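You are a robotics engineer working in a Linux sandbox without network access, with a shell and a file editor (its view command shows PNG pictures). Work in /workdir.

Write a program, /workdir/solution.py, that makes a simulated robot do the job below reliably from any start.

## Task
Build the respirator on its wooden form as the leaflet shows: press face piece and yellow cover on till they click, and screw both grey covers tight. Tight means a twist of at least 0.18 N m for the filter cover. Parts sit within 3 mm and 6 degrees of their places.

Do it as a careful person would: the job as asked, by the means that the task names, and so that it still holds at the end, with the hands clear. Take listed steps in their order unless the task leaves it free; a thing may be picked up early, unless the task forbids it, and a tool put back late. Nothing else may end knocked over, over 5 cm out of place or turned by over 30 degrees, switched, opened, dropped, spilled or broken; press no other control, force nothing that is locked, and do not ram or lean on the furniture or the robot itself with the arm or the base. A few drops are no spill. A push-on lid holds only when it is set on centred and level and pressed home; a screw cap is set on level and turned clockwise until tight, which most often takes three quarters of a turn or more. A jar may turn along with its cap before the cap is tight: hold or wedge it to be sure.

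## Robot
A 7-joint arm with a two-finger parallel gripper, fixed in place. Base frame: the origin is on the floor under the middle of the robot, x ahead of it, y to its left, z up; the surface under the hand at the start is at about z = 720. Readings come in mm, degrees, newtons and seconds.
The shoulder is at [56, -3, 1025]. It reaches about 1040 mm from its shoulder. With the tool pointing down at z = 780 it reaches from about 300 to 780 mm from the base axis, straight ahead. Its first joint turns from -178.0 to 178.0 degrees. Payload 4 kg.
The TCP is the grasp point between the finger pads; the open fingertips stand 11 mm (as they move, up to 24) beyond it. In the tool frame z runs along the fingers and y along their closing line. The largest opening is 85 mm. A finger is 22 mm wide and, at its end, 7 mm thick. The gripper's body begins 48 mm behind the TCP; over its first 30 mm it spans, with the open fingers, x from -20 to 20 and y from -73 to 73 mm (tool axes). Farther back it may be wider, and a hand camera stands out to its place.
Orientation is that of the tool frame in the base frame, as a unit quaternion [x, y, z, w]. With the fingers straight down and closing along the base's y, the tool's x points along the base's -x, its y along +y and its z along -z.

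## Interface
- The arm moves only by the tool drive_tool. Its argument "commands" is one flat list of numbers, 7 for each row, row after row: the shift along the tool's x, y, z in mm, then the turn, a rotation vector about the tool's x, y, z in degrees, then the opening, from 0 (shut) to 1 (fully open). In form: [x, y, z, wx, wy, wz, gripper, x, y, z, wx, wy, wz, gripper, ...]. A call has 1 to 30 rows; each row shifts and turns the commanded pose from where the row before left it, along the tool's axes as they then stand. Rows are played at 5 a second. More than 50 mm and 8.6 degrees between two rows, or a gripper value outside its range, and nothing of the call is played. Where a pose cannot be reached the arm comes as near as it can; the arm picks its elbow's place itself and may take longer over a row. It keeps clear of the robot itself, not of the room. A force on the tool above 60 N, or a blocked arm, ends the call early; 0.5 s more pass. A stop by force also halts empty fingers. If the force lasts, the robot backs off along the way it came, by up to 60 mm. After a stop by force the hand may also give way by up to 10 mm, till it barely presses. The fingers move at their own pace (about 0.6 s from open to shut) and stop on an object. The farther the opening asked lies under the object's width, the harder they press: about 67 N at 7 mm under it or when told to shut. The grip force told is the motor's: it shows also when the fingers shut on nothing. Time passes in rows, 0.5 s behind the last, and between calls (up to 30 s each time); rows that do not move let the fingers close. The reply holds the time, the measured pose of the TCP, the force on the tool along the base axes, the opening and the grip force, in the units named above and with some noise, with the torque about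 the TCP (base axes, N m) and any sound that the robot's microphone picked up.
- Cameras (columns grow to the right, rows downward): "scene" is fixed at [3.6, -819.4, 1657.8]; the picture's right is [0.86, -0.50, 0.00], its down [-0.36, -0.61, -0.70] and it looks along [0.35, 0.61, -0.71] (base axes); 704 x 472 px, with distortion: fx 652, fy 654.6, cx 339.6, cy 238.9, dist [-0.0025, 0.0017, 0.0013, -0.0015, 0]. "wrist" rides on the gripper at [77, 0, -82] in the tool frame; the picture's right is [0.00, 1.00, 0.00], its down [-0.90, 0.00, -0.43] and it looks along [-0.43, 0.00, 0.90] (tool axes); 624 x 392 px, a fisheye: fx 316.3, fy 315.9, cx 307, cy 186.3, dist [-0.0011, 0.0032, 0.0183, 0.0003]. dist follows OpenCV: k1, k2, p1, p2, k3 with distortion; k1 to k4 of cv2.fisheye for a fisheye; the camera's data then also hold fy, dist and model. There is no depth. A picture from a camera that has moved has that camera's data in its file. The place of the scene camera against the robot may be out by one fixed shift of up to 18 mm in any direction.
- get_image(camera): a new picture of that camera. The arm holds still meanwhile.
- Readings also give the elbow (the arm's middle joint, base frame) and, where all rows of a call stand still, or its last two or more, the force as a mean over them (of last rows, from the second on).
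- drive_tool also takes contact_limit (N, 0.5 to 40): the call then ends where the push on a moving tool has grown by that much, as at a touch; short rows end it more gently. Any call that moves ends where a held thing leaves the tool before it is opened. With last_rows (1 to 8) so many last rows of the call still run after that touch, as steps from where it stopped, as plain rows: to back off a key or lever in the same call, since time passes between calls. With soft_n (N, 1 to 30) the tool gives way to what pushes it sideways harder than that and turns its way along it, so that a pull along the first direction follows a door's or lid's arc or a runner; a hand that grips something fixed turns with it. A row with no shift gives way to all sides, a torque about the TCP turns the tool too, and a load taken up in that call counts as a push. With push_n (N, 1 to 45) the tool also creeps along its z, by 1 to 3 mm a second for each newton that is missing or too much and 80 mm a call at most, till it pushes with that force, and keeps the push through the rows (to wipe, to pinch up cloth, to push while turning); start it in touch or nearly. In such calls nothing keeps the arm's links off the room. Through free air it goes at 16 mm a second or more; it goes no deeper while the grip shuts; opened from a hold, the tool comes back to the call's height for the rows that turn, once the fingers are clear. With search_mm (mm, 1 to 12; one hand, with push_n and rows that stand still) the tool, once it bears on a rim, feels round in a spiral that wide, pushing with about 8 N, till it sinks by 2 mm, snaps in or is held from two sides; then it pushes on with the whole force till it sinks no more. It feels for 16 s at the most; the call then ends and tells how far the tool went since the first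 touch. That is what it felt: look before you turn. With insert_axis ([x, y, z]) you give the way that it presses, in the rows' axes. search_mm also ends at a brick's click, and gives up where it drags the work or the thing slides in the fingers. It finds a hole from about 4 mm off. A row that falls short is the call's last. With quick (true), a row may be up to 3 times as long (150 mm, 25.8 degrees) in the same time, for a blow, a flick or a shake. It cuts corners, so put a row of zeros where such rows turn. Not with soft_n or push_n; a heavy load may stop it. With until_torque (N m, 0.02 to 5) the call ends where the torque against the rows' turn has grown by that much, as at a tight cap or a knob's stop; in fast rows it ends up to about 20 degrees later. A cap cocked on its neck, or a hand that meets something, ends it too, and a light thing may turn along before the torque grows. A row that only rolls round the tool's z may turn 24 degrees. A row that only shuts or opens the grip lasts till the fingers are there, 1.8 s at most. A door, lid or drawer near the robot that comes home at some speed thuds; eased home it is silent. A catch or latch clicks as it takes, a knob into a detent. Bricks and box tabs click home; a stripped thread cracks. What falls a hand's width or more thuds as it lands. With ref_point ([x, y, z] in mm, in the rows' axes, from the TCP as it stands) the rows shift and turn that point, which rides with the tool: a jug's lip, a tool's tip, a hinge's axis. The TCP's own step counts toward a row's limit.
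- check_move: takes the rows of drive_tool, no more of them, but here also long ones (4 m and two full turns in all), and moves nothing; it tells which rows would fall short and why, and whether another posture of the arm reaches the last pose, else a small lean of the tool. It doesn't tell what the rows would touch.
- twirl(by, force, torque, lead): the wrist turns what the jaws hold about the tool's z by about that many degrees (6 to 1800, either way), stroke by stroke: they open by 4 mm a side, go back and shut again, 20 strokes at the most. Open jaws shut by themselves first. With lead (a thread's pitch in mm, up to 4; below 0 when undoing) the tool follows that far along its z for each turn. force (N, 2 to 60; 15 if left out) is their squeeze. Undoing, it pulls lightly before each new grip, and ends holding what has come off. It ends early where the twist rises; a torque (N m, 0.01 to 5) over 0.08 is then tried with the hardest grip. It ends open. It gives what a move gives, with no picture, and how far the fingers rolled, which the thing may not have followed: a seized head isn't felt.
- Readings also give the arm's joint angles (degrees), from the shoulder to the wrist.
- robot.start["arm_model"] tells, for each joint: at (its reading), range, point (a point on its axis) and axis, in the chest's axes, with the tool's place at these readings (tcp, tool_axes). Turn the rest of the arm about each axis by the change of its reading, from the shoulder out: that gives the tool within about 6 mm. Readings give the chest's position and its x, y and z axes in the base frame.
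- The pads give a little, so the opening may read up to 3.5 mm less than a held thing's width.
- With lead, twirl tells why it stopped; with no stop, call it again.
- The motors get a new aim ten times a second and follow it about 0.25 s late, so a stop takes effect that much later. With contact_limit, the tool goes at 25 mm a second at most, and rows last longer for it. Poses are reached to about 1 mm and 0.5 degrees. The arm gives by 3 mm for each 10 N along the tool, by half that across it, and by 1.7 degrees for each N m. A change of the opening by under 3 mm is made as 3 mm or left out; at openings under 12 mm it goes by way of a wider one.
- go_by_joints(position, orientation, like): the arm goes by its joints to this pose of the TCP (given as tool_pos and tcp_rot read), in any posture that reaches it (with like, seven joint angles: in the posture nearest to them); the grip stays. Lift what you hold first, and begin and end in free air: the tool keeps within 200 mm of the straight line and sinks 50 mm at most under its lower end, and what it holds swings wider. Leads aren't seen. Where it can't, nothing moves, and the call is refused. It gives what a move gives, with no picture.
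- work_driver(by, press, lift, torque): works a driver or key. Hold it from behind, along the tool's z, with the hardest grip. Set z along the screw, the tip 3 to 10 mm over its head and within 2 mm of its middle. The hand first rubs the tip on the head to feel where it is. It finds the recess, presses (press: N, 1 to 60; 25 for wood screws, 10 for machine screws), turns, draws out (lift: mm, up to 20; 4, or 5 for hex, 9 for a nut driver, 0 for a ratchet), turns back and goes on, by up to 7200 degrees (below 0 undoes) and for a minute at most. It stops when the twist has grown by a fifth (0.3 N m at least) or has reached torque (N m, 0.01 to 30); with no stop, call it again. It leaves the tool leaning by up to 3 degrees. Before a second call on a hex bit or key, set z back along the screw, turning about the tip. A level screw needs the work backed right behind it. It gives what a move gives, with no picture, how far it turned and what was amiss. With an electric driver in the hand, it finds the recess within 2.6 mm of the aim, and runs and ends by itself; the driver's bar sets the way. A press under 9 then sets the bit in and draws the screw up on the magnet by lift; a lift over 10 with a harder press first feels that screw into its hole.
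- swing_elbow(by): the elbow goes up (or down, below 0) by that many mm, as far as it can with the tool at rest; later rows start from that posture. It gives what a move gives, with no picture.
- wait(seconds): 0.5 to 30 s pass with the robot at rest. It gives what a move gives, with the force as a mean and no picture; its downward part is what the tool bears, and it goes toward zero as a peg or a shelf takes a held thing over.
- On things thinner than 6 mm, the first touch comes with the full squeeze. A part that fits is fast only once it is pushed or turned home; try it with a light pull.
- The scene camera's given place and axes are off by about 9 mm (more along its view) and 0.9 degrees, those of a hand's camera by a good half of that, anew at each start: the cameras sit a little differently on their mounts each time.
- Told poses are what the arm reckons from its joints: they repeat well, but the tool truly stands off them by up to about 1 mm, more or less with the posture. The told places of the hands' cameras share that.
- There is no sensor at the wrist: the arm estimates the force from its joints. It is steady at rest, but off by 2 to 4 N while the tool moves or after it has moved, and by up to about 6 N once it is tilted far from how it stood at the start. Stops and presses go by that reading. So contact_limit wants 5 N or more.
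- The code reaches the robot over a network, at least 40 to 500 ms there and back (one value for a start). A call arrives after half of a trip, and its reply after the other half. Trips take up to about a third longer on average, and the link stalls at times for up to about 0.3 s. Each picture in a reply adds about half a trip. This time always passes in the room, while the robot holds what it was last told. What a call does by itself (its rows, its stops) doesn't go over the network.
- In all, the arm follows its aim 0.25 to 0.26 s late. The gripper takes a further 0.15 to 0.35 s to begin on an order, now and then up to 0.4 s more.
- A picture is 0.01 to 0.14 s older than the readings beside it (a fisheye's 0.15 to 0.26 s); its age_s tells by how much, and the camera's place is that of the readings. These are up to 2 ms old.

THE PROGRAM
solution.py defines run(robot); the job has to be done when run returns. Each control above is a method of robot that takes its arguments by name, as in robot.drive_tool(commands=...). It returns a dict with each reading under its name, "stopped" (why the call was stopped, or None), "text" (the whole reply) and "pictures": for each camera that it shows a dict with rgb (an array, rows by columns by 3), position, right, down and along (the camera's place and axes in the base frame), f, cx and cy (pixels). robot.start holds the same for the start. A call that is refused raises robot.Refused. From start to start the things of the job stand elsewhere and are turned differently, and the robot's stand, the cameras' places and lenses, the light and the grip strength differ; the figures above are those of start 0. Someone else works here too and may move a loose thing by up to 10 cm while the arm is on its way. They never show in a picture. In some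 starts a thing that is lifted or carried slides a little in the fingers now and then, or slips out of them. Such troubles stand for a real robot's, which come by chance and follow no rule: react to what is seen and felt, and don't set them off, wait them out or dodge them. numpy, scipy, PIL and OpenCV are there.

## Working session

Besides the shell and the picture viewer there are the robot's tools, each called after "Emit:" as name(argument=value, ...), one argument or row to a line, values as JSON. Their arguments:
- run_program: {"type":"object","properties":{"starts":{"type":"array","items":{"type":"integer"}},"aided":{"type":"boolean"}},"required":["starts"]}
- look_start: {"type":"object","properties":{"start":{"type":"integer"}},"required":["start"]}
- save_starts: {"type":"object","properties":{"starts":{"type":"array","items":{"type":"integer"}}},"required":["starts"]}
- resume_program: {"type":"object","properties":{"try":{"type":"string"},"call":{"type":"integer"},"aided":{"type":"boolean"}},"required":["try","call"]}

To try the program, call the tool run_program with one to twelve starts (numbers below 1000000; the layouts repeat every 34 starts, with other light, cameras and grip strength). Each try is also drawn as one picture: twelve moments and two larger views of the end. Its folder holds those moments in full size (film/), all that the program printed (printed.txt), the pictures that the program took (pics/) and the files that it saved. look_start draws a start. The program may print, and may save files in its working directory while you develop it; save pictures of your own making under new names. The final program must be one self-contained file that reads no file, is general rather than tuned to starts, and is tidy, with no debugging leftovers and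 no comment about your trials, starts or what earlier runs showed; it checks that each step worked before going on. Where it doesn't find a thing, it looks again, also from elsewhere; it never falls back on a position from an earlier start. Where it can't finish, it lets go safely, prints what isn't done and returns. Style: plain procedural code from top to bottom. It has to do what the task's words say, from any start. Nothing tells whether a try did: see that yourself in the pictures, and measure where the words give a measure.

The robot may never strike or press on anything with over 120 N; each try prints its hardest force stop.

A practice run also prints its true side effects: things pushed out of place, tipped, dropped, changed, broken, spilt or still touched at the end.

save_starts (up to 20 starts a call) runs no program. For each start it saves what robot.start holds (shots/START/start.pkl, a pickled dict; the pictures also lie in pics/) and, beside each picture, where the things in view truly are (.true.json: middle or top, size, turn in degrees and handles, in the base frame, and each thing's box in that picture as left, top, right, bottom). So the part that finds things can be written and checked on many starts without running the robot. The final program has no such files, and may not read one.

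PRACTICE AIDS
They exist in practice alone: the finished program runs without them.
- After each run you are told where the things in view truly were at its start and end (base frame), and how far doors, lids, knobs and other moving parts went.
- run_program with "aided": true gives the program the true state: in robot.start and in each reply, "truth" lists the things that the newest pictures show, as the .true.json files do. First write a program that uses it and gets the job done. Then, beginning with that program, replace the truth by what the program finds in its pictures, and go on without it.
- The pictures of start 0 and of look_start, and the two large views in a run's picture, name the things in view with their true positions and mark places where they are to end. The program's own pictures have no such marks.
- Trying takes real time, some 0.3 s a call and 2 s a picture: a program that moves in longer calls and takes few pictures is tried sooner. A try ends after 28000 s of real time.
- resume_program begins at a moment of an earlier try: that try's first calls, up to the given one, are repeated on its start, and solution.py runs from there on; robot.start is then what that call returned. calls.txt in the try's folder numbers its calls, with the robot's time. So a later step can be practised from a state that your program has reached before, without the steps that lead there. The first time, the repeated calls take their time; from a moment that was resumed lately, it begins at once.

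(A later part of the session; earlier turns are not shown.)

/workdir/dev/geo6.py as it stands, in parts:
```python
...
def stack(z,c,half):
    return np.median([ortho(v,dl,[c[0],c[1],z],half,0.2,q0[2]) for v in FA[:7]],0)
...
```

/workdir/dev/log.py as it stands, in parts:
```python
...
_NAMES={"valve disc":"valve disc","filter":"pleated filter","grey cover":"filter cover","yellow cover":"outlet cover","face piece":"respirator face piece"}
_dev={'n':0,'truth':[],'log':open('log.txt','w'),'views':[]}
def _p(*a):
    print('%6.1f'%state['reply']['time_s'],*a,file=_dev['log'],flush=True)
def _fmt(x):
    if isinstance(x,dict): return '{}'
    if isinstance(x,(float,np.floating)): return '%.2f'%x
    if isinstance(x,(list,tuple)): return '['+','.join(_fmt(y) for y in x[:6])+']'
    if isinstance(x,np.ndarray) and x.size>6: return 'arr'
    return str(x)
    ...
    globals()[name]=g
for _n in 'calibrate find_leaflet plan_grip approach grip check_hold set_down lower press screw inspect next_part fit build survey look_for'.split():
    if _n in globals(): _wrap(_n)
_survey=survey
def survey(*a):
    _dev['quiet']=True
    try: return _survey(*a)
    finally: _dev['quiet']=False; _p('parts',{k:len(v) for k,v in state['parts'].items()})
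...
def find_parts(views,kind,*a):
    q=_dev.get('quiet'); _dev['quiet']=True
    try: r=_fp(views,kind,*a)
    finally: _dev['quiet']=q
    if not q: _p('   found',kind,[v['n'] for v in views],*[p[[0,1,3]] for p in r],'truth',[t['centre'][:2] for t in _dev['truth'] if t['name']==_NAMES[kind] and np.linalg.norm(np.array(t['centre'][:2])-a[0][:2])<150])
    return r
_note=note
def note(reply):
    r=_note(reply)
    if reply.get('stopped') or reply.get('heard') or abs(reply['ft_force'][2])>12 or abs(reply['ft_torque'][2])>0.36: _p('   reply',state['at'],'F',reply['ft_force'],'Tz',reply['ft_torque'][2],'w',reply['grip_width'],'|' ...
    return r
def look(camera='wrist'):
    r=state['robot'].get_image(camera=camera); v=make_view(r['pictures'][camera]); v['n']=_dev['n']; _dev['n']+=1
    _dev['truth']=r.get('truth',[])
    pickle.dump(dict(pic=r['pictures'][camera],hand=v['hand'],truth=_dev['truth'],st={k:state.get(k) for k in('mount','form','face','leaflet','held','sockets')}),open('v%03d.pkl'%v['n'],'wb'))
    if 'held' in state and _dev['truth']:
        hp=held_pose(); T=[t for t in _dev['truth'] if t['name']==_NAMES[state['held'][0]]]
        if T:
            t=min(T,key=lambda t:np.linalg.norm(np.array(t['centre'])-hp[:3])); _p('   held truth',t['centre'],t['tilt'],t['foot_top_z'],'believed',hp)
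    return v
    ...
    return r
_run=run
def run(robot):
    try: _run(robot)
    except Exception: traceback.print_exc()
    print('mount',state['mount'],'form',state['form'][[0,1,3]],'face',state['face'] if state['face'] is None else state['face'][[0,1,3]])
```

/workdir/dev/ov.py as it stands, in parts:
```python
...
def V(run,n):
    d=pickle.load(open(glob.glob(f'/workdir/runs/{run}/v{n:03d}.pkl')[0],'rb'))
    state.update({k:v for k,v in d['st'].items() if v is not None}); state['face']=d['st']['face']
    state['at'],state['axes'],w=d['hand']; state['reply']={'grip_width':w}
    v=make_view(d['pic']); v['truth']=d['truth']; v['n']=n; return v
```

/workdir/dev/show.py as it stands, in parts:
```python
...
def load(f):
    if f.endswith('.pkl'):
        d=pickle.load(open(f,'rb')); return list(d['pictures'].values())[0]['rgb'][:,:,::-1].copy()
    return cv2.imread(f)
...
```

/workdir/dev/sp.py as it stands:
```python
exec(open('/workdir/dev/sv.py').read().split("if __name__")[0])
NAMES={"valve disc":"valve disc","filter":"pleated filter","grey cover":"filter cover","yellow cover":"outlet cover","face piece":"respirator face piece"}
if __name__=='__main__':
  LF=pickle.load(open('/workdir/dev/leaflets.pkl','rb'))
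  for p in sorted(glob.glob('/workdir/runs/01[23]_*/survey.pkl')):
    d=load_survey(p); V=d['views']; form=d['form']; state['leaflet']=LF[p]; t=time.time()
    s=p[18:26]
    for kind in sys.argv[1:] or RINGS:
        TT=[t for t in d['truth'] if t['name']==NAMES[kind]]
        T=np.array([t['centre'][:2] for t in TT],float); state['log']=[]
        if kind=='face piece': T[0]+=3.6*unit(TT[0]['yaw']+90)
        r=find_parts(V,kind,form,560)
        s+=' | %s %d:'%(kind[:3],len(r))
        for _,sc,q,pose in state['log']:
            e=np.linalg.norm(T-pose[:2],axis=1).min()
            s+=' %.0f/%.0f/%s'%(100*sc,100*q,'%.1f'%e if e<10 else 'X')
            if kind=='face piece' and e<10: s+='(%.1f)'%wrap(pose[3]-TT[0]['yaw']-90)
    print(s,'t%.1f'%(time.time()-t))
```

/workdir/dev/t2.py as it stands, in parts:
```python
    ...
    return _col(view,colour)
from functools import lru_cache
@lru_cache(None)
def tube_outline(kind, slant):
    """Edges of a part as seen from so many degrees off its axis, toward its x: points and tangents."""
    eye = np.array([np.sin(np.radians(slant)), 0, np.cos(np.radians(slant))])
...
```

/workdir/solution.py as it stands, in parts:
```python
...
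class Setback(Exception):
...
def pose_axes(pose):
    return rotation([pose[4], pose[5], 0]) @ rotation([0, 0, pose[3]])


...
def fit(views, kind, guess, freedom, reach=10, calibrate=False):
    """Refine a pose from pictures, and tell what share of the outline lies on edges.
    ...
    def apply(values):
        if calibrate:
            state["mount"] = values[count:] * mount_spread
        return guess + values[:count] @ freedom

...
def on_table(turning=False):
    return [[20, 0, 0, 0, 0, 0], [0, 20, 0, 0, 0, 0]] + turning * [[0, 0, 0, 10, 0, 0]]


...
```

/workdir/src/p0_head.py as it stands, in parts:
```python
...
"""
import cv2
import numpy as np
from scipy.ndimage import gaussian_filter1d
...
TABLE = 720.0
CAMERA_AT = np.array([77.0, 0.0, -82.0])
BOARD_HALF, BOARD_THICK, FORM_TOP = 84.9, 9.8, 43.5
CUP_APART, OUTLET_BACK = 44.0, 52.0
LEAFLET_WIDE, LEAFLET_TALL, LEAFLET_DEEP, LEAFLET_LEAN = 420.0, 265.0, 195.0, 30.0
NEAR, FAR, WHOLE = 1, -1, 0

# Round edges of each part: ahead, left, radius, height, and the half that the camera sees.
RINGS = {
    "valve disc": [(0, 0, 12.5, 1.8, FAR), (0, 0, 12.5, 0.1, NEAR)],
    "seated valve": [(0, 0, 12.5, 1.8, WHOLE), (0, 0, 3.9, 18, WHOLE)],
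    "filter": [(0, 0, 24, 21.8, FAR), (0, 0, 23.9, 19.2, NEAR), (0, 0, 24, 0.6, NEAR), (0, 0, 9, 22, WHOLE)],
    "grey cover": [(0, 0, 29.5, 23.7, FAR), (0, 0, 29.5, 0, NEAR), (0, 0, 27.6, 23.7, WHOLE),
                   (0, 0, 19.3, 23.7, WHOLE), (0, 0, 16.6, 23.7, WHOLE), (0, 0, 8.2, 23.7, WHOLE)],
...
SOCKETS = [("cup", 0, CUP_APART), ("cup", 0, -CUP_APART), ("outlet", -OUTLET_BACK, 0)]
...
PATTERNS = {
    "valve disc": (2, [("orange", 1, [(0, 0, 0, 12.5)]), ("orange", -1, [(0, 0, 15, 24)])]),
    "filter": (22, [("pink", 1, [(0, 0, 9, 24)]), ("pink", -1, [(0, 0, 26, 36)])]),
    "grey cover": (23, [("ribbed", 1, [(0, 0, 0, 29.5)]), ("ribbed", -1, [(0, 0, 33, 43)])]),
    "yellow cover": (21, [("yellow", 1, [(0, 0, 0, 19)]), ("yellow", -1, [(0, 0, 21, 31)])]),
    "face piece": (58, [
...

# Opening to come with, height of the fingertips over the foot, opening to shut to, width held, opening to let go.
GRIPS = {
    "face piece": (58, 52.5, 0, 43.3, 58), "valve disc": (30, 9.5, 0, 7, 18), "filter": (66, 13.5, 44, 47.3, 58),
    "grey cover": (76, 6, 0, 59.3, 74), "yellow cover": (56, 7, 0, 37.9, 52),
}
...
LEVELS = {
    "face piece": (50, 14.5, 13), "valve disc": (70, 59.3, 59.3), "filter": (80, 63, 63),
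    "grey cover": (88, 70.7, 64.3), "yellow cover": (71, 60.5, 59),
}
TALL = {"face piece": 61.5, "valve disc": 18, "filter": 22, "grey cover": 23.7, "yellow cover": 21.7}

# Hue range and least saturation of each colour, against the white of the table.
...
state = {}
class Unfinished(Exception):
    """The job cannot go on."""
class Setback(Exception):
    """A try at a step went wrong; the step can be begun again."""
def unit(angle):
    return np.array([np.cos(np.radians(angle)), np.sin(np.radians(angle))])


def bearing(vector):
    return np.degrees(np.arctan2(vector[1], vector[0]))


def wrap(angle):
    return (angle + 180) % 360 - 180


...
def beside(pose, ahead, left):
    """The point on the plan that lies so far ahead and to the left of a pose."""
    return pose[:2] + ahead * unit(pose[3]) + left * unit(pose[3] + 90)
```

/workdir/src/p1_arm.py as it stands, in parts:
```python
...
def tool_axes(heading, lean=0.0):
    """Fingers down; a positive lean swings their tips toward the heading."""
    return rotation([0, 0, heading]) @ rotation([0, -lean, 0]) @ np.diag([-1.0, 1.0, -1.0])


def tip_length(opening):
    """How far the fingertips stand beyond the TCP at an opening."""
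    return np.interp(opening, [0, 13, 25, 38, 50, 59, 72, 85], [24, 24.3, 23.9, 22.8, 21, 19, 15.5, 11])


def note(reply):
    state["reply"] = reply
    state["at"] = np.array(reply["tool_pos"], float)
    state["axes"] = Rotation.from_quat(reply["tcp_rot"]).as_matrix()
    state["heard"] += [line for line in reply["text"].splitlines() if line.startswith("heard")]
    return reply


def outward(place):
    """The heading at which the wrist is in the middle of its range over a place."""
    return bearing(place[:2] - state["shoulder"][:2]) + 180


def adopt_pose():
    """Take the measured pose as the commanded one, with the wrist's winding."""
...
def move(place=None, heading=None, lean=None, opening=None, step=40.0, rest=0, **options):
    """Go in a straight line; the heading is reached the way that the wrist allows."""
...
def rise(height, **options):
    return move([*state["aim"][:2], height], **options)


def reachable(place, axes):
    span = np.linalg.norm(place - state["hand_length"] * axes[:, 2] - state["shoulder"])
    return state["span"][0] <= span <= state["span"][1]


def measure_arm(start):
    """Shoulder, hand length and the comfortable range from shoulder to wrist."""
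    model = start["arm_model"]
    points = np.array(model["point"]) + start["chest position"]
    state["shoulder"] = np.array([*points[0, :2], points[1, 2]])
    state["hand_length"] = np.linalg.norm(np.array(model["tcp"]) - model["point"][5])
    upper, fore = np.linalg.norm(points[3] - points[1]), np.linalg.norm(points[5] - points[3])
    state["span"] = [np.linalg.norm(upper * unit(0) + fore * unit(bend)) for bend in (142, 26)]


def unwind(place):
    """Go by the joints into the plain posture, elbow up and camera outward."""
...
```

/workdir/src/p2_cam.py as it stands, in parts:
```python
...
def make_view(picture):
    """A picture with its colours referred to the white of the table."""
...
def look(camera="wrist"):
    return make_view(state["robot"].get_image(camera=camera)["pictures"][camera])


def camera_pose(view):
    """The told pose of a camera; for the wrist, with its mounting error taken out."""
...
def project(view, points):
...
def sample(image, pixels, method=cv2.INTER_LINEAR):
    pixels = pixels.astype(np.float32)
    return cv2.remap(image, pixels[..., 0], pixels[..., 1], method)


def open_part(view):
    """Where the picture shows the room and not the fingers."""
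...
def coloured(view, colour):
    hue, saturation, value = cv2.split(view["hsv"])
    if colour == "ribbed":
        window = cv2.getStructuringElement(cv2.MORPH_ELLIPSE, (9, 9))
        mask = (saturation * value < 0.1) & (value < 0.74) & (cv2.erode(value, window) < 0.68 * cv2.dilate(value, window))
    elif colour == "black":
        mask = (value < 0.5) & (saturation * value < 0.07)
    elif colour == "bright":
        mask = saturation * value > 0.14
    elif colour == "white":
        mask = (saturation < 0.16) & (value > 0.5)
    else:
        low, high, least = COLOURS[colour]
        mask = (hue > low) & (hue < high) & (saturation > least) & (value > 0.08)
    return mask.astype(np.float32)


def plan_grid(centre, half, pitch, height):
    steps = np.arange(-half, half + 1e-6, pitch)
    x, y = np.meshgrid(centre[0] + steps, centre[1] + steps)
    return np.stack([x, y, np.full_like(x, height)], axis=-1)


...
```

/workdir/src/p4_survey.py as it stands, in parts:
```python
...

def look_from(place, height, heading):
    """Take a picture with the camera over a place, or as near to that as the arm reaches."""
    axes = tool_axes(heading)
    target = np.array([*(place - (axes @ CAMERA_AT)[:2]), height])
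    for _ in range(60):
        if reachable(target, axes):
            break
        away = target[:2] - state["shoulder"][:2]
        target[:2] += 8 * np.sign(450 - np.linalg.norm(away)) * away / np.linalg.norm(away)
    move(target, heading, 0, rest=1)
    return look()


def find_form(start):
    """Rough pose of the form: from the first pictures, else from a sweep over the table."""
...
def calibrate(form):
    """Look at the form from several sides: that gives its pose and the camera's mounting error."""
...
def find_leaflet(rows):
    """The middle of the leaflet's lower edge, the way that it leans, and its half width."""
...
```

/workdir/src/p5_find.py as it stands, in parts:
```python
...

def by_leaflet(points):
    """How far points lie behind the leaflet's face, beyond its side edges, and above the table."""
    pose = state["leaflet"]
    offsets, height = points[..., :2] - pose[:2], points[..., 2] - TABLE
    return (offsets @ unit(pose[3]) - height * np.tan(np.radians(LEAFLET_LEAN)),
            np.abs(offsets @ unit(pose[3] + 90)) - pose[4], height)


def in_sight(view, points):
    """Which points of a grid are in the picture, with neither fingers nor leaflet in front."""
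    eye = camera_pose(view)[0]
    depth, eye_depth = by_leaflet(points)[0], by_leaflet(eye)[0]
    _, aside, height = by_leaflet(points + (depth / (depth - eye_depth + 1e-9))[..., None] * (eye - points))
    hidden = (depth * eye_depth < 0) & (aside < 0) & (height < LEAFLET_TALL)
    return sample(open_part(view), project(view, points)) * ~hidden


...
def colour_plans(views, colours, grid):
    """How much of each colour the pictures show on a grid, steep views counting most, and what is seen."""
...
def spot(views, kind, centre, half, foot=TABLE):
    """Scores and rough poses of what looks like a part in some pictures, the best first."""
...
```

```bash
cd /workdir; cat > dev/t3.py <<'E'
exec(open('/workdir/dev/ov.py').read())
ims=[]
for run,n in (('018_start9',20),('018_start9',21),('018_start9',31),('018_start9',13)):
    v=V(run,n); f=state['form']
    im=cv2.resize((np.clip(v['rgb'],0,1)**0.7*255).astype(np.uint8)[:,:,::-1],None,fx=2,fy=2)
    if n==20: print([t for t in v['truth'] if 'face' in t['name']])
    for ahead,r,top,col in ((2,66,26,(0,0,255)),(4,58,40,(0,255,0)),(8,44,54,(255,0,255))):
        c=beside(f,ahead,0)
        for a in range(0,360,4):
            p=project(v,np.array([*(c+r*unit(a)),TABLE+top])); cv2.circle(im,tuple((2*p).astype(int).tolist()),1,col,-1)
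    p=2*project(v,np.array([*f[:2],TABLE+40])); ims.append(cv2.getRectSubPix(im,(600,440),tuple(p.tolist())))
cv2.imwrite('dev/t.png',np.vstack([np.hstack(ims[:2]),np.hstack(ims[2:])]))
E
python3 dev/t3.py; python3 -c "
import pickle
d=pickle.load(open('/workdir/shots/0/start.pkl','rb')); print(d['arm_model']['range'])" 2>&1 | tail -1
```

```text
[{'name': 'respirator face piece', 'centre': [509.0, -150.0, 764.0], 'size': [142.0, 145.0, 62.0], 'yaw': -90.0, 'tilt': 0, 'foot_top_z': [733.0, 795.0]}]
[[-175.0, 175.0], [-126.0, 126.0], [-175.0, 175.0], [2.0, 145.0], [-175.0, 175.0], [-117.0, 117.0], [-175.0, 175.0]]
```

View /workdir/dev/t.png

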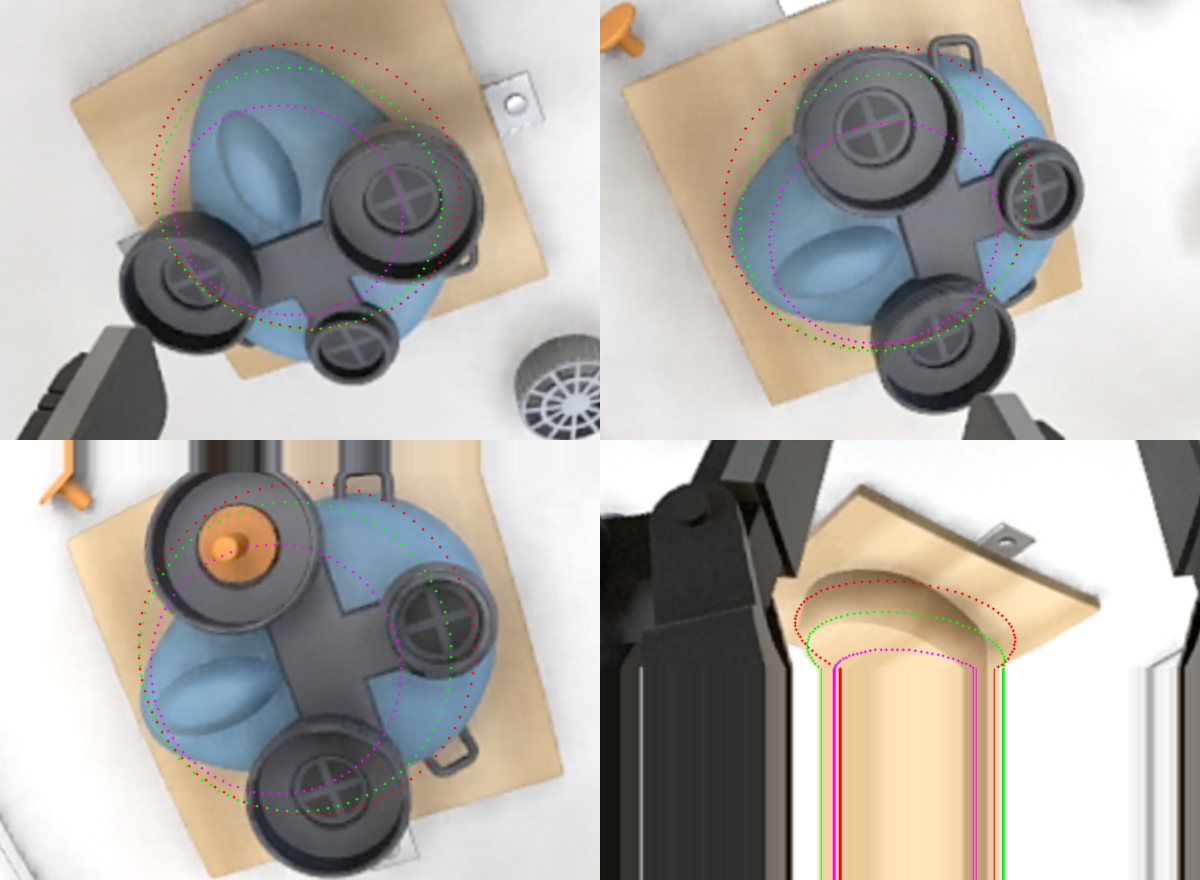

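```bash
cd /workdir; cp -r src src_v17; python3 - <<'E'
def edit(p,*pairs):
    s=open(p).read()
    for a,b in pairs:
        assert s.count(a)==1,(p,a,s.count(a))
        s=s.replace(a,b)
    open(p,'w').write(s)

edit('src/p0_head.py',
('import cv2\n','from functools import lru_cache\n\nimport cv2\n'),
('NEAR, FAR, WHOLE = 1, -1, 0\n','''NEAR, FAR, WHOLE = 1, -1, 0
UP = np.array([0.0, 0.0, 1.0])

# The steps of the leaflet: a part, and the cup (0, 1) or the outlet (2) where it goes.
STEPS = [("face piece", None), ("valve disc", 0), ("valve disc", 1), ("valve disc", 2),
         ("filter", 0), ("filter", 1), ("grey cover", 0), ("grey cover", 1), ("yellow cover", 2)]
'''),
('# Opening to come with,','''# The small parts as stacks of tubes (inner and outer radius, lower and upper end), with the height
# of their middle, their colour, and how well their edges must match a picture.
SOLIDS = {
    "valve disc": ([(0, 12.5, 0, 2), (0, 3.9, 2, 18)], 4, "orange", 0.22),
    "filter": ([(9, 24, 0, 2.6), (9, 24, 2.6, 19.4), (9, 24, 19.4, 22)], 11, "pink", 0.4),
    "grey cover": ([(27.6, 29.5, 0, 23.7), (16.6, 19.3, 22.7, 23.7), (0, 8.2, 22.7, 23.7)], 12, "grey", 0.45),
    "yellow cover": ([(17, 19.1, 0, 21.7), (0, 5, 20.7, 21.7)], 11, "yellow", 0.35),
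}

# The bare form and the face piece on it as columns: ahead, left, top over the table, radius.
FORM_COLUMNS = [(-20, 0, FORM_TOP, 40), (25, 0, FORM_TOP, 30)]
FACE_COLUMNS = [(-10, 0, 36, 60), (36, 0, 44, 34), (0, 0, 58, 45), (30, 0, 60, 22), (-25, 68, 32, 10), (-25, -68, 32, 10),
                (0, CUP_APART, 74, 27), (0, -CUP_APART, 74, 27), (-OUTLET_BACK, 0, 68, 19)]

# Opening to come with,'''),
('''TALL = {"face piece": 61.5, "valve disc": 18, "filter": 22, "grey cover": 23.7, "yellow cover": 21.7}
''',''),
)

edit('src/p1_arm.py',
('''    state["heard"] += [line for line in reply["text"].splitlines() if line.startswith("heard")]
    return reply
''','''    return listen(reply)
'''),
('def note(reply):','''def listen(reply):
    state["heard"] += [line for line in reply["text"].splitlines() if line.startswith("heard")]
    return reply


def heard(*sounds):
    return any(sound in line for line in state["heard"] for sound in sounds)


def note(reply):'''),
('''    span = np.linalg.norm(place - state["hand_length"] * axes[:, 2] - state["shoulder"])
    return state["span"][0] <= span <= state["span"][1]
''','''    """Whether elbow and wrist stay well within their ranges at a pose of the tool."""
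    upper, fore, hand = state["links"]
    way = place - hand * axes[:, 2] - state["shoulder"]
    elbow = np.degrees(np.arccos(np.clip((way @ way - upper ** 2 - fore ** 2) / (2 * upper * fore), -1, 1)))
    slope = bearing([np.hypot(*way[:2]), way[2]]) - bearing(fore * unit(0) + upper * unit(elbow))
    forearm = [*(unit(slope)[0] * unit(bearing(way))), unit(slope)[1]]
    return 26 < elbow < 142 and axes[:, 2] @ forearm > np.cos(np.radians(112))
'''),
('''    """Shoulder, hand length and the comfortable range from shoulder to wrist."""
''','''    """The place of the shoulder, and the lengths of upper arm, forearm and hand."""
'''),
('''    state["hand_length"] = np.linalg.norm(np.array(model["tcp"]) - model["point"][5])
    upper, fore = np.linalg.norm(points[3] - points[1]), np.linalg.norm(points[5] - points[3])
    state["span"] = [np.linalg.norm(upper * unit(0) + fore * unit(bend)) for bend in (142, 26)]
''','''    state["links"] = np.linalg.norm(np.diff([*model["point"][1:6:2], model["tcp"]], axis=0), axis=1)
'''),
)

edit('src/p2_cam.py',
('make_view(state["robot"].get_image(camera=camera)["pictures"][camera])','make_view(listen(state["robot"].get_image(camera=camera))["pictures"][camera])'),
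('''    elif colour == "black":''','''    elif colour == "grey":
        mask = (saturation * value < 0.1) & (value > 0.25) & (value < 0.74)
    elif colour == "black":'''),
)

edit('src/p4_survey.py',
('''    target = np.array([*(place - (axes @ CAMERA_AT)[:2]), height])
''','''    target = off_leaflet(np.array([*(place - (axes @ CAMERA_AT)[:2]), height]))
'''),
('def look_from(','''def by_leaflet(points):
    """How far points lie behind the leaflet's face, beyond its side edges, and above the table."""
    pose = state["leaflet"]
    offsets, height = points[..., :2] - pose[:2], points[..., 2] - TABLE
    return (offsets @ unit(pose[3]) - height * np.tan(np.radians(LEAFLET_LEAN)),
            np.abs(offsets @ unit(pose[3] + 90)) - pose[4], height)


def off_leaflet(place):
    """The nearest place at which the upright hand is free to turn without touching the leaflet."""
    if state["leaflet"] is None:
        return place
    return place - max(by_leaflet(place + 80 * UP)[0] + 135, 0) * np.array([*unit(state["leaflet"][3]), 0])


def look_from('''),
)
s=open('src/p5_find.py').read()
a=s.index('def by_leaflet'); b=s.index('def in_sight'); s=s[:a]+s[b:]
a=s.index('def survey')
s=s[:a]+'''def note_room(views):
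    """For spots within easy reach, how much bare table some pictures show around them."""
    grid = plan_grid(state["form"], 500, 5, TABLE + 10)
    plans, seen = colour_plans(views, ["white"], grid)
    room = 5 * cv2.distanceTransform(((plans["white"] > 0.6) * seen).astype(np.uint8), cv2.DIST_L2, 5)
    span = np.linalg.norm(grid[..., :2] - state["shoulder"][:2], axis=-1)
    usable = (span > 340) & (span < 640) & (by_leaflet(grid)[0] < -70)
    state["room"] = np.column_stack([grid[usable][:, :2], room[usable]])


def survey(sweep):
    """Pictures of the table on both sides of the form; they also tell where the leaflet stands."""
    form, rows = state["form"], []
    ahead, stops = ((-20, (380, 290, 200)), (-130, (450, 300, 150)), (70, (500, 400, 100)))[sweep % 3]
    rise(TABLE + 300)
    for side in (-1, 1):
        rows.append([look_from(beside(form, ahead, side * left), TABLE + 300, form[3] - side * 90)
                     for left in stops[::-side]])
    if state["leaflet"] is None:
        state["leaflet"] = find_leaflet(rows)
    return rows[0] + rows[1] + [look_from(beside(form, 100, 0), TABLE + 300, form[3] + 180)]


def take_stock():
    """Find the leaflet, the loose parts and the free room."""
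    for sweep in range(3):
        views = survey(sweep)
        if state["leaflet"] is not None:
            state["parts"] = {kind: find_parts(views, kind, state["form"], 600) for kind in PATTERNS}
            return note_room(views)
    raise Unfinished("the leaflet was not found")


'''
open('src/p5_find.py','w').write(s)
E
cat > src/p5b_lie.py <<'E'
# ---------------------------------------------------------------- finding how a fallen part lies

@lru_cache(maxsize=None)
def solid_outline(kind, slant):
    """Points and tangents on the edges of a small part, seen from so many degrees off its axis toward its x."""
    tubes, middle = SOLIDS[kind][:2]
    eye = np.array([unit(slant)[1], 0, unit(slant)[0]])
    rings = sorted({(radius, height) for tube in tubes for radius in tube[:2] if radius for height in tube[2:]})
    edges = [[*(radius * unit(angle)), height, *unit(angle + 90), 0] for radius, height in rings
             for angle in np.linspace(0, 360, int(12 + 1.2 * radius), endpoint=False)]
    edges += [[0, side * outer, height, 0, 0, 1] for _, outer, low, high in tubes for side in (-1, 1)
              for height in np.arange(low + 1, high, 3 / eye[0].clip(0.01)) if eye[0] > 0.2]
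    points, tangents = np.hsplit(np.array(edges), 2)
    rays = points[:, None] + np.arange(0.5, 70, 0.5)[:, None] * eye
    radius, height = np.linalg.norm(rays[..., :2], axis=-1), rays[..., 2]
    grille = [(0, tubes[0][0], *tubes[-1][2:])] if "cover" in kind else []
    hidden = np.any([(radius > 1.01 * inner) & (radius < outer - 0.1) & (height > low + 0.1) & (height < high - 0.1)
                     for inner, outer, low, high in tubes + grille], axis=(0, 2))
    return points[~hidden] - middle * UP, tangents[~hidden]


def edge_field(view, colour, blur):
    """The direction, as a doubled angle, and the certainty of the edges in and around a colour."""
    def directions(image, faint):
        smooth = cv2.GaussianBlur(image, (0, 0), 0.7)
        slope = np.atleast_3d(cv2.Sobel(smooth, -1, 1, 0) + 1j * cv2.Sobel(smooth, -1, 0, 1)) / 8
        return (slope ** 2).sum(axis=2) / ((np.abs(slope) ** 2).sum(axis=2) + faint ** 2)

    mask = coloured(view, colour)
    field = directions(view["tone"], 0.02) * cv2.dilate(mask, np.ones((5, 5)))
    if colour != "grey":
        field = (field + directions(mask, 0.15)) / 2
    field *= open_part(view)
    return cv2.GaussianBlur(np.dstack([field.real, field.imag]).astype(np.float32), (0, 0), blur)


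def best_middle(views, fields, kind, middles, axis):
    """Of many middles, that at which a part with a given axis matches best: score, middle, axis."""
    centre, scores = middles.mean(axis=0), 0
    for view, field in zip(views, fields):
        eye = camera_pose(view)[0] - centre
        aside = np.cross(axis, eye) + 1e-6
        frame = np.array([np.cross(aside, axis), aside, axis])
        frame /= np.linalg.norm(frame, axis=1, keepdims=True)
        points, tangents = solid_outline(kind, 2 * round(bearing([axis @ eye, np.linalg.norm(aside)]) / 2))
        pixels = project(view, centre + np.array([points, points + tangents]) @ frame)
        along = (pixels[1] - pixels[0]) @ [1, 1j]
        wanted = -along ** 2 / (np.abs(along) * np.abs(along).max() + 1e-9)
        shifts = project(view, middles)
        found = sample(field, pixels[0] + (shifts - shifts[len(shifts) // 2])[:, None])
        scores = scores + (found[..., 0] @ wanted.real + found[..., 1] @ wanted.imag) / np.sqrt(100 * np.abs(wanted).sum())
    return scores.max() / len(views), middles[scores.argmax()], axis


def how_it_lies(views, kind, middle):
    """The pose of a small part that may lie any way up near a place, and how well it matches."""
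    def lattice(halves, step):
        return np.stack(np.meshgrid(*[np.arange(-half, half + 0.01, step) for half in halves]), axis=-1).reshape(-1, 3)

    def sphere(count):
        heights = np.linspace(1, -1, count)
        axes = np.column_stack([*(np.sqrt(1 - heights ** 2) * unit(137.508 * np.arange(count))), heights])
        return axes[heights >= {"valve disc": -0.75, "filter": -0.05}.get(kind, -1)]

    def ranked(fields, middles, axes):
        return sorted((best_middle(views, fields, kind, middles, axis) for axis in axes), key=lambda each: -each[0])

    _, height, colour, least = SOLIDS[kind]
    rough, sharp = ([edge_field(view, colour, blur) for view in views] for blur in (1.8, 0.8))
    fine = sphere(1500)
    tries = [ranked(sharp, near + lattice((3, 3, 3), 1), fine[fine @ axis > np.cos(np.radians(12))])[0]
             for _, near, axis in ranked(rough, middle + lattice((15, 15, 21), 3), sphere(200))[:10]]
    score, middle, axis = max(tries, key=lambda each: each[0])
    tilt = Rotation.align_vectors(axis, UP)[0].as_rotvec(degrees=True)
    return np.array([*(middle - height * axis), 0, *tilt[:2]]), score / least


def suspects(views, kind, centre, half):
    """Rough poses of what looks like a part at any height, other than those known, the best first."""
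    known = [pose[:2] for pose in state["parts"][kind]]
    known += [socket_pose(socket)[:2] for built, socket in state["built"] if built == kind]
    found = [each for foot in range(-8, 80, 12) for each in spot(views, kind, centre, half, TABLE + foot)]
    poses = []
    for _, pose in sorted(found, key=lambda each: -each[0]):
        depth, aside, _ = by_leaflet(pose[:3])
        if (depth < 0 or aside > 0) and all(np.linalg.norm(pose[:2] - other) > 22 for other in known):
            poses.append(pose)
            known.append(pose[:2])
    return poses


def look_around(kind, pose):
    """Three close pictures of a place, from three sides."""
    height = max(TABLE + (160 if kind == "face piece" else 125), pose[2] + 75)
    rise(height)
    headings = outward(pose) + np.array([-120, 0, 120]) * (1 if wrap(state["heading"] - outward(pose)) < 0 else -1)
    return [look_from(pose[:2] - 0.6 * (height + 70 - pose[2]) * unit(heading), height, heading) for heading in headings]


def examine(kind, guess):
    """The pose of the part at a suspect place, or None if there is none, and the pictures taken."""
    views = look_around(kind, guess)
    if kind == "face piece":
        guesses = [found for foot in range(0, 50, 10) for _, found in spot(views, kind, guess, 130, TABLE + foot)[:1]]
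        freedom = np.diag([8, 8, 8, 8, 10, 10])
        fits = [fit(views, kind, found + [0, 0, 0, turn, 0, 0], freedom, reach=12) for found in guesses for turn in (-5, 5)]
        fits = [fit(views, kind, pose, freedom, reach=8) for pose, _ in fits]
        pose, quality = max(fits, key=lambda each: each[1], default=(None, 0))
        return (pose if quality > 0.42 else None), views
    pose, match = how_it_lies(views, kind, guess[:3] + PATTERNS[kind][0] * UP)
    return (pose if match > 1 else None), views


def locate(kind, place):
    """Search for a part that has got away, first near a place, then all over the table."""
    tried = []
    for sweep in range(-1, 3):
        if sweep < 0:
            rise(TABLE + 280)
            heading = outward(place)
            wide = [look_from(place[:2] - 60 * unit(heading + turn), TABLE + 280, heading + turn) for turn in (-90, 0, 90)]
        else:
            wide = survey(sweep)
        note_room(wide)
        found = suspects(wide, kind, *((place, 260) if sweep < 0 else (state["form"], 600)))
        for guess in [pose for pose in found if all(np.linalg.norm(pose[:2] - other) > 15 for other in tried)][:4]:
            pose, views = examine(kind, guess)
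            if pose is not None:
                return pose, views
            tried.append(guess[:2])
    raise Unfinished(f"a {kind} is missing")


E
cat > src/p6_take.py <<'E'
# ---------------------------------------------------------------- taking parts

def hand_balls(opening):
    """Balls that cover the hand: x, y, z in the tool frame, and radius."""
    tip, inner = tip_length(opening), opening / 2
    balls = [(0, 0, z, 46) for z in (-125, -165, -205, -250, -300)]
    balls += [(80, 0, -97, 26), (-45, 0, -110, 28), (0, 0, -76, 26)]
    for side in (-1, 1):
        balls += [(x, side * (inner + 3.5), tip - depth, 4.5) for x in (-7, 0, 7) for depth in (4, 13)]
        balls += [(0, side * (inner + 8), tip - 30, 13), (0, side * (inner + 13), tip - 52, 19),
                  (0, side * (inner / 2 + 32), -68, 21), (62, side * 24, -162, 27)]
    return np.array(balls)


def clearance(place, axes, opening, columns):
    """The least gap between the hand and the leaflet or some upright columns (x, y, top, radius)."""
    balls = hand_balls(opening)
    points = place + balls[:, :3] @ axes.T
    depth, aside, height = by_leaflet(points)
    off_face = np.maximum(-depth * np.cos(np.radians(LEAFLET_LEAN)), height - LEAFLET_TALL)
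    flat = np.linalg.norm(points[:, None, :2] - columns[:, :2], axis=-1) - columns[:, 3]
    above = points[:, 2:] - columns[:, 2]
    gaps = (np.hypot(flat.clip(0), above.clip(0)) + np.maximum(flat, above).clip(None, 0)).min(axis=1)
    return (np.minimum(gaps, np.hypot(off_face.clip(0), aside.clip(0))) - balls[:, 3]).min()


def on_board(place, margin=0.0):
    form = state["form"]
    return max(abs((place[:2] - form[:2]) @ unit(form[3] + turn)) for turn in (0, 90)) < BOARD_HALF + margin


def known_columns():
    """Columns for the board, the form with what is built on it, and the loose parts."""
    form = state["form"]
    shape = FACE_COLUMNS if state["built"] else FORM_COLUMNS
    shape = shape + [(ahead, left, BOARD_THICK, 15) for ahead in range(-72, 73, 18) for left in range(-72, 73, 18)]
    columns = [(*beside(form, ahead, left), TABLE + top, radius) for ahead, left, top, radius in shape]
    standing = [(kind, pose) for kind in SOLIDS for pose in state["parts"][kind]]
    standing += [(kind, home_pose(kind, socket)) for kind, socket in state["built"][1:]]
    columns += [(*pose[:2], pose[2] + top, outer) for kind, pose in standing for _, outer, _, top in SOLIDS[kind][0]]
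    return columns


def obstacles(views, kind, pose):
    """The known columns, and more for all else that some pictures show on the table around a part."""
    columns = known_columns()
    if views:
        middle = pose[:3] + 10 * pose_axes(pose)[:, 2]
        grid = plan_grid(middle, 100, 4, TABLE + 10)
        plans, _ = colour_plans(views, ["bright", "ribbed"], grid)
        own = (90 if kind == "face piece" else RINGS[kind][0][2] + 11) + 0.6 * (middle[2] - TABLE - 10)
        taken = (plans["bright"] + plans["ribbed"] > 0.5) & (np.linalg.norm(grid[..., :2] - middle[:2], axis=-1) > own)
        columns += [(x, y, TABLE + 36, 2) for x, y, _ in grid[taken] if not on_board([x, y], 8)]
    return np.array(columns)


def grip_place(kind, pose, heading, lean):
    """Where the TCP stands to hold an upright part."""
    _, tips, _, width, _ = GRIPS[kind]
    lowest = tips if kind == "face piece" else 4.5
    tips = max(tips, lowest + 11 * abs(np.sin(np.radians(lean))))
    return pose[:3] + tips * UP - tip_length(width) * tool_axes(heading, lean)[:, 2]


def plan_grip(kind, pose, columns):
    """The heading and lean at which the hand reaches an upright part with the most room around it."""
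    turns = [180] if kind == "face piece" else range(-150, 151, 10)
    best = (-np.inf, None, None)
    for turn in turns:
        heading = turn + (pose[3] if kind == "face piece" else outward(pose))
        for lean in (0, -6, 6, -12, 12, -18, 18, -24, -30, -36):
            place, axes = grip_place(kind, pose, heading, lean), tool_axes(heading, lean)
            cost = 0.025 * abs(wrap(heading - outward(pose))) + 5 * (lean != 0) + 0.15 * abs(lean)
            if 14 - cost > best[0] and reachable(place, axes) and reachable(place - 70 * axes[:, 2], axes):
                gap = min(clearance(place - back * axes[:, 2], axes, GRIPS[kind][0], columns) for back in (0, 25))
                best = max(best, (min(gap, 14) + 3 * min(gap - 4, 0) - cost, heading, lean))
    if best[1] is None:
        raise Unfinished(f"the {kind} is out of reach")
    return best[1:]


def travel(place, heading, lean, **options):
    """Go to a pose; near the leaflet, first draw back to where the hand is free to turn."""
    if abs(wrap(heading - state["heading"])) > 15 or np.linalg.norm(place - state["aim"]) > 40:
        for point, attitude in ((state["aim"], ()), (place, (heading, lean))):
            if np.linalg.norm(off_leaflet(point) - point) > 3:
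                check_free(move(off_leaflet(point), *attitude, **options))
    return check_free(move(place, heading, lean, rest=1, **options))


def check_free(reply):
    if reply["stopped"]:
        raise Setback(reply["stopped"].split(";")[0].split(": ")[-1])
    return reply


def back_off(distance):
    move(state["aim"] - distance * state["aim_axes"][:, 2], step=20)


def approach(kind, pose):
    """Come over a part until two pictures in a row show it at the same place; give that pose."""
    views, opening = [], GRIPS[kind][0]
    for _ in range(8):
        heading, lean = plan_grip(kind, pose, obstacles(views, kind, pose))
        place, down = grip_place(kind, pose, heading, lean), tool_axes(heading, lean)[:, 2]
        if np.linalg.norm(place[:2] - state["aim"][:2]) > 40:
            if state["aim"][2] < TABLE + 125:
                rise(TABLE + 125)
            travel(np.array([*(place - 70 * down)[:2], max(TABLE + 125, place[2] + 70)]), heading, lean, opening=opening)
        travel(place - 70 * down, heading, lean, opening=opening)
        if views:
            move(place - 30 * down, rest=1)
        views, earlier = [look()], views
        found = [each for each in find_parts(views, kind, pose, 150) if not on_board(each)
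                 and all(np.linalg.norm(each[:2] - other[:2]) > 10 for other in state["parts"][kind])]
        if not found:
            raise Setback(f"the {kind} is not where it was seen")
        pose, before = min(found, key=lambda each: np.linalg.norm(each[:2] - pose[:2])), pose
        if np.linalg.norm(pose[:2] - before[:2]) < 3 and abs(wrap(pose[3] - before[3])) < 3:
            if earlier:
                return pose
        elif np.linalg.norm(pose[:2] - before[:2]) > 12 or earlier:
            views = []
            back_off(40)
    raise Setback(f"the {kind} does not come to rest")


def grip(kind, pose, place, heading, shut, width):
    """Go down around a part, shut the fingers and note how it is held."""
    move(place - 28 * tool_axes(heading, state["lean"])[:, 2], heading)
    move(place, step=4, contact_limit=9)
    if np.linalg.norm(state["at"] - place) > 3:
        raise Setback(f"the fingers met something on the way down to the {kind}")
    if abs(move(opening=shut, rest=4)["grip_width"] - width) > 2.5:
        raise Setback(f"the fingers did not shut on the {kind}")
    state["width"] = state["reply"]["grip_width"]
    hold(kind, pose)


def hold(kind, pose):
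    state["held"] = (kind, (pose[:3] - state["at"]) @ state["axes"], state["axes"].T @ pose_axes(pose))


def holding():
    return "held" in state and abs(state["reply"]["grip_width"] - state["width"]) < 2


def held_pose():
    _, place, axes = state["held"]
    axes = state["axes"] @ axes
    tilt = Rotation.align_vectors(axes[:, 2], UP)[0]
    turn = bearing(tilt.inv().apply(axes[:, 0]))
    return np.array([*(state["at"] + state["axes"] @ place), turn, *tilt.as_rotvec(degrees=True)[:2]])


def upright_lean():
    """The lean of the hand at which the held part stands upright."""
    axes = state["held"][2]
    lean = bearing([-axes[2, 2], -axes[0, 2]])
    return lean if abs(lean) > 1 else 0.0


def check_hold(view):
    """See how the part sits in the fingers now; give how far it has moved in them."""
    kind, before = state["held"][0], held_pose()
    x, y, z = state["axes"].T
    tilt = np.array([0, 0, 0, 0, *y[:2]])
    freedom = [[*(4 * x), 0, 0, 0], [*(0.8 * y), 0, 0, 0]]
    if kind == "valve disc":
        before[3] = bearing(x)
        pose, quality = fit([view], "squeezed valve", before, freedom, reach=14)
    else:
        freedom += [[*(3 * z), 0, 0, 0], 4 * tilt] + (kind == "face piece") * [[0, 0, 0, 1.5, 0, 0]]
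        pose, quality = fit([view], kind, before, freedom, reach=5)
        if quality < 0.62:
            tries = [fit([view], kind, before + angle * tilt, freedom, reach=28) for angle in range(-16, 17, 4)]
            pose, quality = max(tries + [(pose, quality)], key=lambda each: each[1])
    if quality < 0.35:
        return np.inf
    hold(kind, pose)
    return max(np.linalg.norm(pose[:3] - before[:3]), np.linalg.norm(pose[4:] - before[4:]))


def carry(foot, turn=None, step=30.0, **options):
    """Bring the foot of the held part to a place, upright."""
    kind, place, _ = state["held"]
    heading, lean = state["heading"], upright_lean()
    if turn is not None:
        heading = turn + (wrap(heading - held_pose()[3]) if kind == "face piece" else 180)
    target = np.array(foot, float) - tool_axes(heading, lean) @ place
    reply = (move if turn is None else travel)(target, heading, lean, step=step, **options)
    if not holding():
        raise Setback(f"the {kind} slipped out of the fingers")
    return reply


def release():
    """Open the fingers and draw them off the part."""
    kind = state.pop("held")[0]
    move(opening=GRIPS[kind][4] - GRIPS[kind][3] + state["width"], rest=3)
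    back_off(35)


def free_spot(lean):
    """A bare spot on the table, and a heading at which the hand has room there at a given lean."""
    room, columns = state["room"], np.array(known_columns())
    needed = 100 if state["held"][0] == "face piece" or abs(lean) > 20 else 62
    cost = np.linalg.norm(room[:, :2] - state["at"][:2], axis=1) + 30 * (needed - room[:, 2]).clip(0)
    place, best = np.array([*room[cost.argmin(), :2], TABLE + 25]), (-np.inf, None)
    for turn in range(-120, 121, 20):
        axes = tool_axes(outward(place) + turn, lean)
        if reachable(place, axes) and reachable(place + 110 * UP, axes):
            gap = min(clearance(place + lift * UP, axes, 76, columns) for lift in (0, 110))
            best = max(best, (min(gap, 25) - 0.05 * abs(turn), outward(place) + turn))
    return place[:2], outward(place) if best[1] is None else best[1]


def set_down(lean):
    """Put the held part on a free spot, with the hand at a given lean; give its pose there."""
    kind, foot, axes = state["held"]
    hang = max(np.linalg.norm(foot), 45)
    for _ in range(3):
        place, heading = free_spot(lean)
        steep = max(abs(lean), abs(state["lean"])) > 25
        across = any(on_board(point, 70) for point in np.linspace(state["at"][:2], place, 30))
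        height = TABLE + hang + (100 if across or steep else 35)
        check_free(rise(max(height, state["aim"][2]), step=15))
        if steep and reachable(state["aim"], tool_axes(state["heading"])):
            travel(off_leaflet(state["aim"]), state["heading"], 0)
        middle = tool_axes(heading, lean) @ (foot + 10 * axes[:, 2])
        travel(np.array([*(place - middle[:2]), height]), heading, 0 if steep else lean, step=30)
        check_free(move(lean=lean, rest=1))
        check_free(rise(TABLE + 50 - middle[2], step=20))
        rise(TABLE - middle[2], step=3, contact_limit=6)
        if not holding():
            raise Setback(f"the {kind} slipped out of the fingers")
        pose = held_pose()
        if np.linalg.norm(pose[4:]) > 8 or pose[2] < TABLE + 9:
            break
        state["room"][np.linalg.norm(state["room"][:, :2] - place, axis=1) < 80, 2] = 0
    release()
    return np.array([*pose[:2], TABLE, pose[3], 0, 0])


def take(kind, pose):
    """Pick a part up with the hand upright; one that needs a leaning hand is first brought nearer."""
    for _ in range(4):
        pose = approach(kind, pose)
        heading = pose[3] + 180 if kind == "face piece" else state["heading"]
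        grip(kind, pose, grip_place(kind, pose, heading, state["lean"]), heading, *GRIPS[kind][2:4])
        if abs(state["lean"]) < 1:
            return
        pose = set_down(upright_lean())
    raise Setback(f"the {kind} could not be taken with the hand upright")


# ---------------------------------------------------------------- setting a fallen part up again

def plan_righting(kind, pose, columns):
    """A grip across a part that lies anyhow, from which leaning the hand stands it up, or half way up.

    Gives the place of the TCP, heading and lean to take it, the lean to put it down, the
    opening to come with, the opening to shut to and the width held.
    """
    axis = pose_axes(pose)[:, 2]
    opening, tips, shut, width, _ = GRIPS[kind]
    point = pose[:3] + (tips + 6 if kind == "face piece" else 12) * axis
    if kind == "valve disc":
        point, opening, shut, width = (pose[:3] + 14 * axis, 20, shut, width) if axis[2] > 0.64 else (pose[:3] + axis, 36, 21, 23)
    headings = [pose[3], pose[3] + 180] if kind == "face piece" else bearing(axis) + np.arange(0, 360, 10)
    tops, best = [axis, -axis] if kind == "filter" else [axis], (-np.inf, None)
    for heading, top in [(heading, top) for heading in headings for top in tops]:
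        turn, tilt = abs(wrap(heading - outward(point))), bearing([top[2], top[:2] @ unit(heading)])
        for lean in range(-55, 41, 5):
            axes = tool_axes(heading, lean)
            ends = [(10 * (goal != 0) + 8 * (abs(goal) > 90) + 0.3 * abs(tilt - goal - (end - lean)), end)
                    for goal in ((0, -118, 118) if kind == "valve disc" else (0, -90, 90, -180, 180))
                    for end in [np.clip(lean + tilt - goal, -55, 40)]]
            cost, end = min(ends)
            cost += 60 * abs(axes[:, 1] @ axis) + 0.02 * turn + 20 * (turn > 160) + 0.04 * max(abs(lean), abs(end))
            cost += abs(lean + tilt) if kind == "face piece" or width < 10 else 0
            for beyond in (6, 3, 0, -3):
                place = point + (beyond - tip_length(width)) * axes[:, 2]
                lowest = (place + tip_length(width) * axes[:, 2])[2] - 11 * abs(axes[2, 0])
                if 6 - cost > best[0] and lowest > TABLE + 1.5 and reachable(place, axes) and reachable(place + 110 * UP, axes):
                    gap = min(clearance(place - back * axes[:, 2], axes, opening, columns) for back in (0, 25, 60))
                    score = min(gap, 6) + 3 * min(gap - 1, 0) - cost - 0.8 * (6 - beyond)
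                    if score > best[0]:
                        best = (score, (place, heading, lean, end, opening, shut, width))
    if best[1] is None:
        raise Unfinished(f"the {kind} is out of reach")
    return best[1]


def set_up(kind, pose, views):
    """Take a part as it lies, turn it toward upright and put it on a free spot."""
    place, heading, lean, end, opening, shut, width = plan_righting(kind, pose, obstacles(views, kind, pose))
    hover = place - 60 * tool_axes(heading, lean)[:, 2]
    above = np.array([*hover[:2], max(hover[2], TABLE + 150)])
    rise(above[2])
    travel(off_leaflet(above), heading, np.clip(lean, -25, 0), opening=opening)
    check_free(move(above, lean=lean))
    check_free(move(hover, step=20, rest=1))
    grip(kind, pose, place, heading, shut, width)
    set_down(end)


def straighten():
    """Rise clear of the work and set the hand upright."""
    place = np.array([*state["aim"][:2], max(state["aim"][2], TABLE + 150)])
    move(place)
    while not reachable(place, tool_axes(state["heading"])) and np.linalg.norm(place[:2] - state["shoulder"][:2]) > 500:
        place[:2] += 10 * unit(outward(place))
    move(off_leaflet(place), lean=0)


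def let_go(kind):
    """Leave the hand empty and clear: what it still holds is put on the table."""
    if holding():
        try:
            set_down(np.clip(upright_lean(), -55, 40))
        except Setback as trouble:
            print(f"While putting the {kind} down: {trouble}.")
    if state.pop("held", None) or state["opening"] < GRIPS[kind][4]:
        move(opening=max(GRIPS[kind][4], state["reply"]["grip_width"] + 8), rest=3)
    place = state["at"].copy()
    back_off(35)
    straighten()
    move(opening=85)
    return place


def recover(kind):
    """Find a part that has gone astray and get it to stand on the bare table; give its pose there."""
    for _ in range(10):
        pose, views = locate(kind, let_go(kind))
        if np.linalg.norm(pose[4:]) < 9 and abs(pose[2] - TABLE) < 4 and not on_board(pose, 80 if kind == "face piece" else 36):
            return np.array([*pose[:2], TABLE, pose[3], 0, 0])
        try:
            set_up(kind, pose, views)
        except Setback as trouble:
            print(f"While setting the {kind} up: {trouble}.")
    raise Unfinished(f"a fallen {kind} could not be set up again")


E
cat > src/p7_build.py <<'E'
# ---------------------------------------------------------------- building

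def socket_pose(socket):
    """The pose of a cup or of the outlet; without a socket, that of the face piece's place on the form."""
    if socket is None:
        return np.array([*beside(state["form"], 1.8, 0), TABLE + LEVELS["face piece"][2], *state["form"][3:]])
    return state["sockets"][socket].copy()


def home_pose(kind, socket):
    pose = socket_pose(socket)
    pose[2] = TABLE + LEVELS[kind][2]
    return pose


def note_sockets(face, sockets):
    for socket in sockets:
        place = beside(face, *SOCKETS[socket][1:])
        state["sockets"][socket] = np.array([*place, TABLE + LEVELS["face piece"][2], face[3], 0, 0])


def go_home():
    """Rise over the form and take the plain posture."""
    place = np.array([*beside(state["form"], -40, 0), TABLE + 200])
    if state["aim"][2] < TABLE + 160:
        rise(TABLE + 160)
    travel(place, outward(place), 0)
    unwind(place)


def bring_over(kind, socket):
    """Carry the held part low over the table, then up and over its place."""
    target, pose, turn = socket_pose(socket), held_pose(), state["form"][3]
    high = TABLE + (62 if kind == "face piece" else 102)
    away = pose[:2] - state["form"][:2]
    gate = 175 if kind == "face piece" else 150
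    if np.linalg.norm(away) > gate + 20:
        carry([*pose[:2], TABLE + 45], step=15)
        carry([*(state["form"][:2] + gate * unit(bearing(away))), TABLE + 45], turn)
    carry([*held_pose()[:2], high], step=15)
    carry([*target[:2], high], turn)


def lower(kind, socket):
    """Let the held part down on its place; if it stays on a rim, feel round till it sinks in."""
    target, (clear, set_on, _) = socket_pose(socket), LEVELS[kind]
    highest = TABLE + set_on + (0.8 if kind == "valve disc" else 3)
    if not carry([*target[:2], TABLE + clear], step=5, contact_limit=7)["stopped"]:
        carry([*target[:2], TABLE + set_on - 4], step=2, contact_limit=7)
    if held_pose()[2] > highest:
        move(rest=4, push_n=9, search_mm=5)
    return holding() and held_pose()[2] < highest + 0.4


def press():
    """Press the held part down, harder each time, until it clicks; then take the load off."""
    for force in (22, 33, 45):
        if not heard("snap", "click"):
            move(rest=10, push_n=force)
    for _ in range(8):
        if not heard("snap", "click") and state["reply"]["ft_force"][2] < 52:
            move(state["aim"] - UP, rest=2)
    move(rest=12, push_n=2)
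    return heard("snap", "click")


def twirl(by, **options):
    """Turn the cover between the fingers; give how far they rolled."""
    reply = note(state["robot"].twirl(by=by, force=25, lead=3 * np.sign(by).item(), **options))
    adopt_pose()
    return abs(reply["fingers rolled"])


def screw(socket):
    """Turn a cover that stands on its cup until it is tight, and feel that it holds the twist."""
    state.pop("held")
    move(opening=GRIPS["grey cover"][4], rest=3)
    pose = socket_pose(socket)
    pose[2] = TABLE + LEVELS["grey cover"][1]
    move(grip_place("grey cover", pose, 0, 0), lean=0, step=5, contact_limit=9)
    rolled = twist = 0
    while twist < 0.36 and rolled < 1800:
        rolled += max(twirl(900, torque=0.3), 100)
        slack = move(opening=0, rest=4)["ft_torque"][2]
        for _ in range(12):
            twist = move(heading=state["heading"] - 0.6, rest=2)["ft_torque"][2] - slack
            if twist >= 0.36:
                break
        move(opening=GRIPS["grey cover"][4], rest=3)
    back_off(35)
    return twist >= 0.36 and not heard("crack")


def unscrew(pose):
    """Take a cover off its cup again."""
    place = grip_place("grey cover", pose, 0, 0)
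    travel(place + 40 * UP, state["heading"], 0, opening=GRIPS["grey cover"][0])
    move(place, step=4, contact_limit=9)
    twirl(-1100)
    if move(opening=0, rest=4)["grip_width"] > GRIPS["grey cover"][3] - 2.5:
        state["width"] = state["reply"]["grip_width"]
        hold("grey cover", np.array([*(state["at"] + pose[:3] - place), 0, 0, 0]))


def inspect(kind, socket):
    """The pose of a part at its place, from two pictures, and whether it is home there."""
    target, turn, views = home_pose(kind, socket), state["form"][3], []
    if kind == "face piece":
        height, stands, freedom = 135, [(-25, CUP_APART), (-25, -CUP_APART)], np.diag([3, 3, 2, 2, 2, 2])
    else:
        height, stands, freedom = 122, [(0, 0), (-55, 0)], np.diag([3, 3, 2, 0, 4, 4])[[0, 1, 2, 4, 5]]
    rise(TABLE + height)
    for ahead, left in stands:
        move([*beside(target, ahead, left), TABLE + height], turn + 180, 0, 85, rest=1)
        views.append(look())
    pose, quality = fit(views, "seated valve" if kind == "valve disc" else kind, target, freedom, reach=10)
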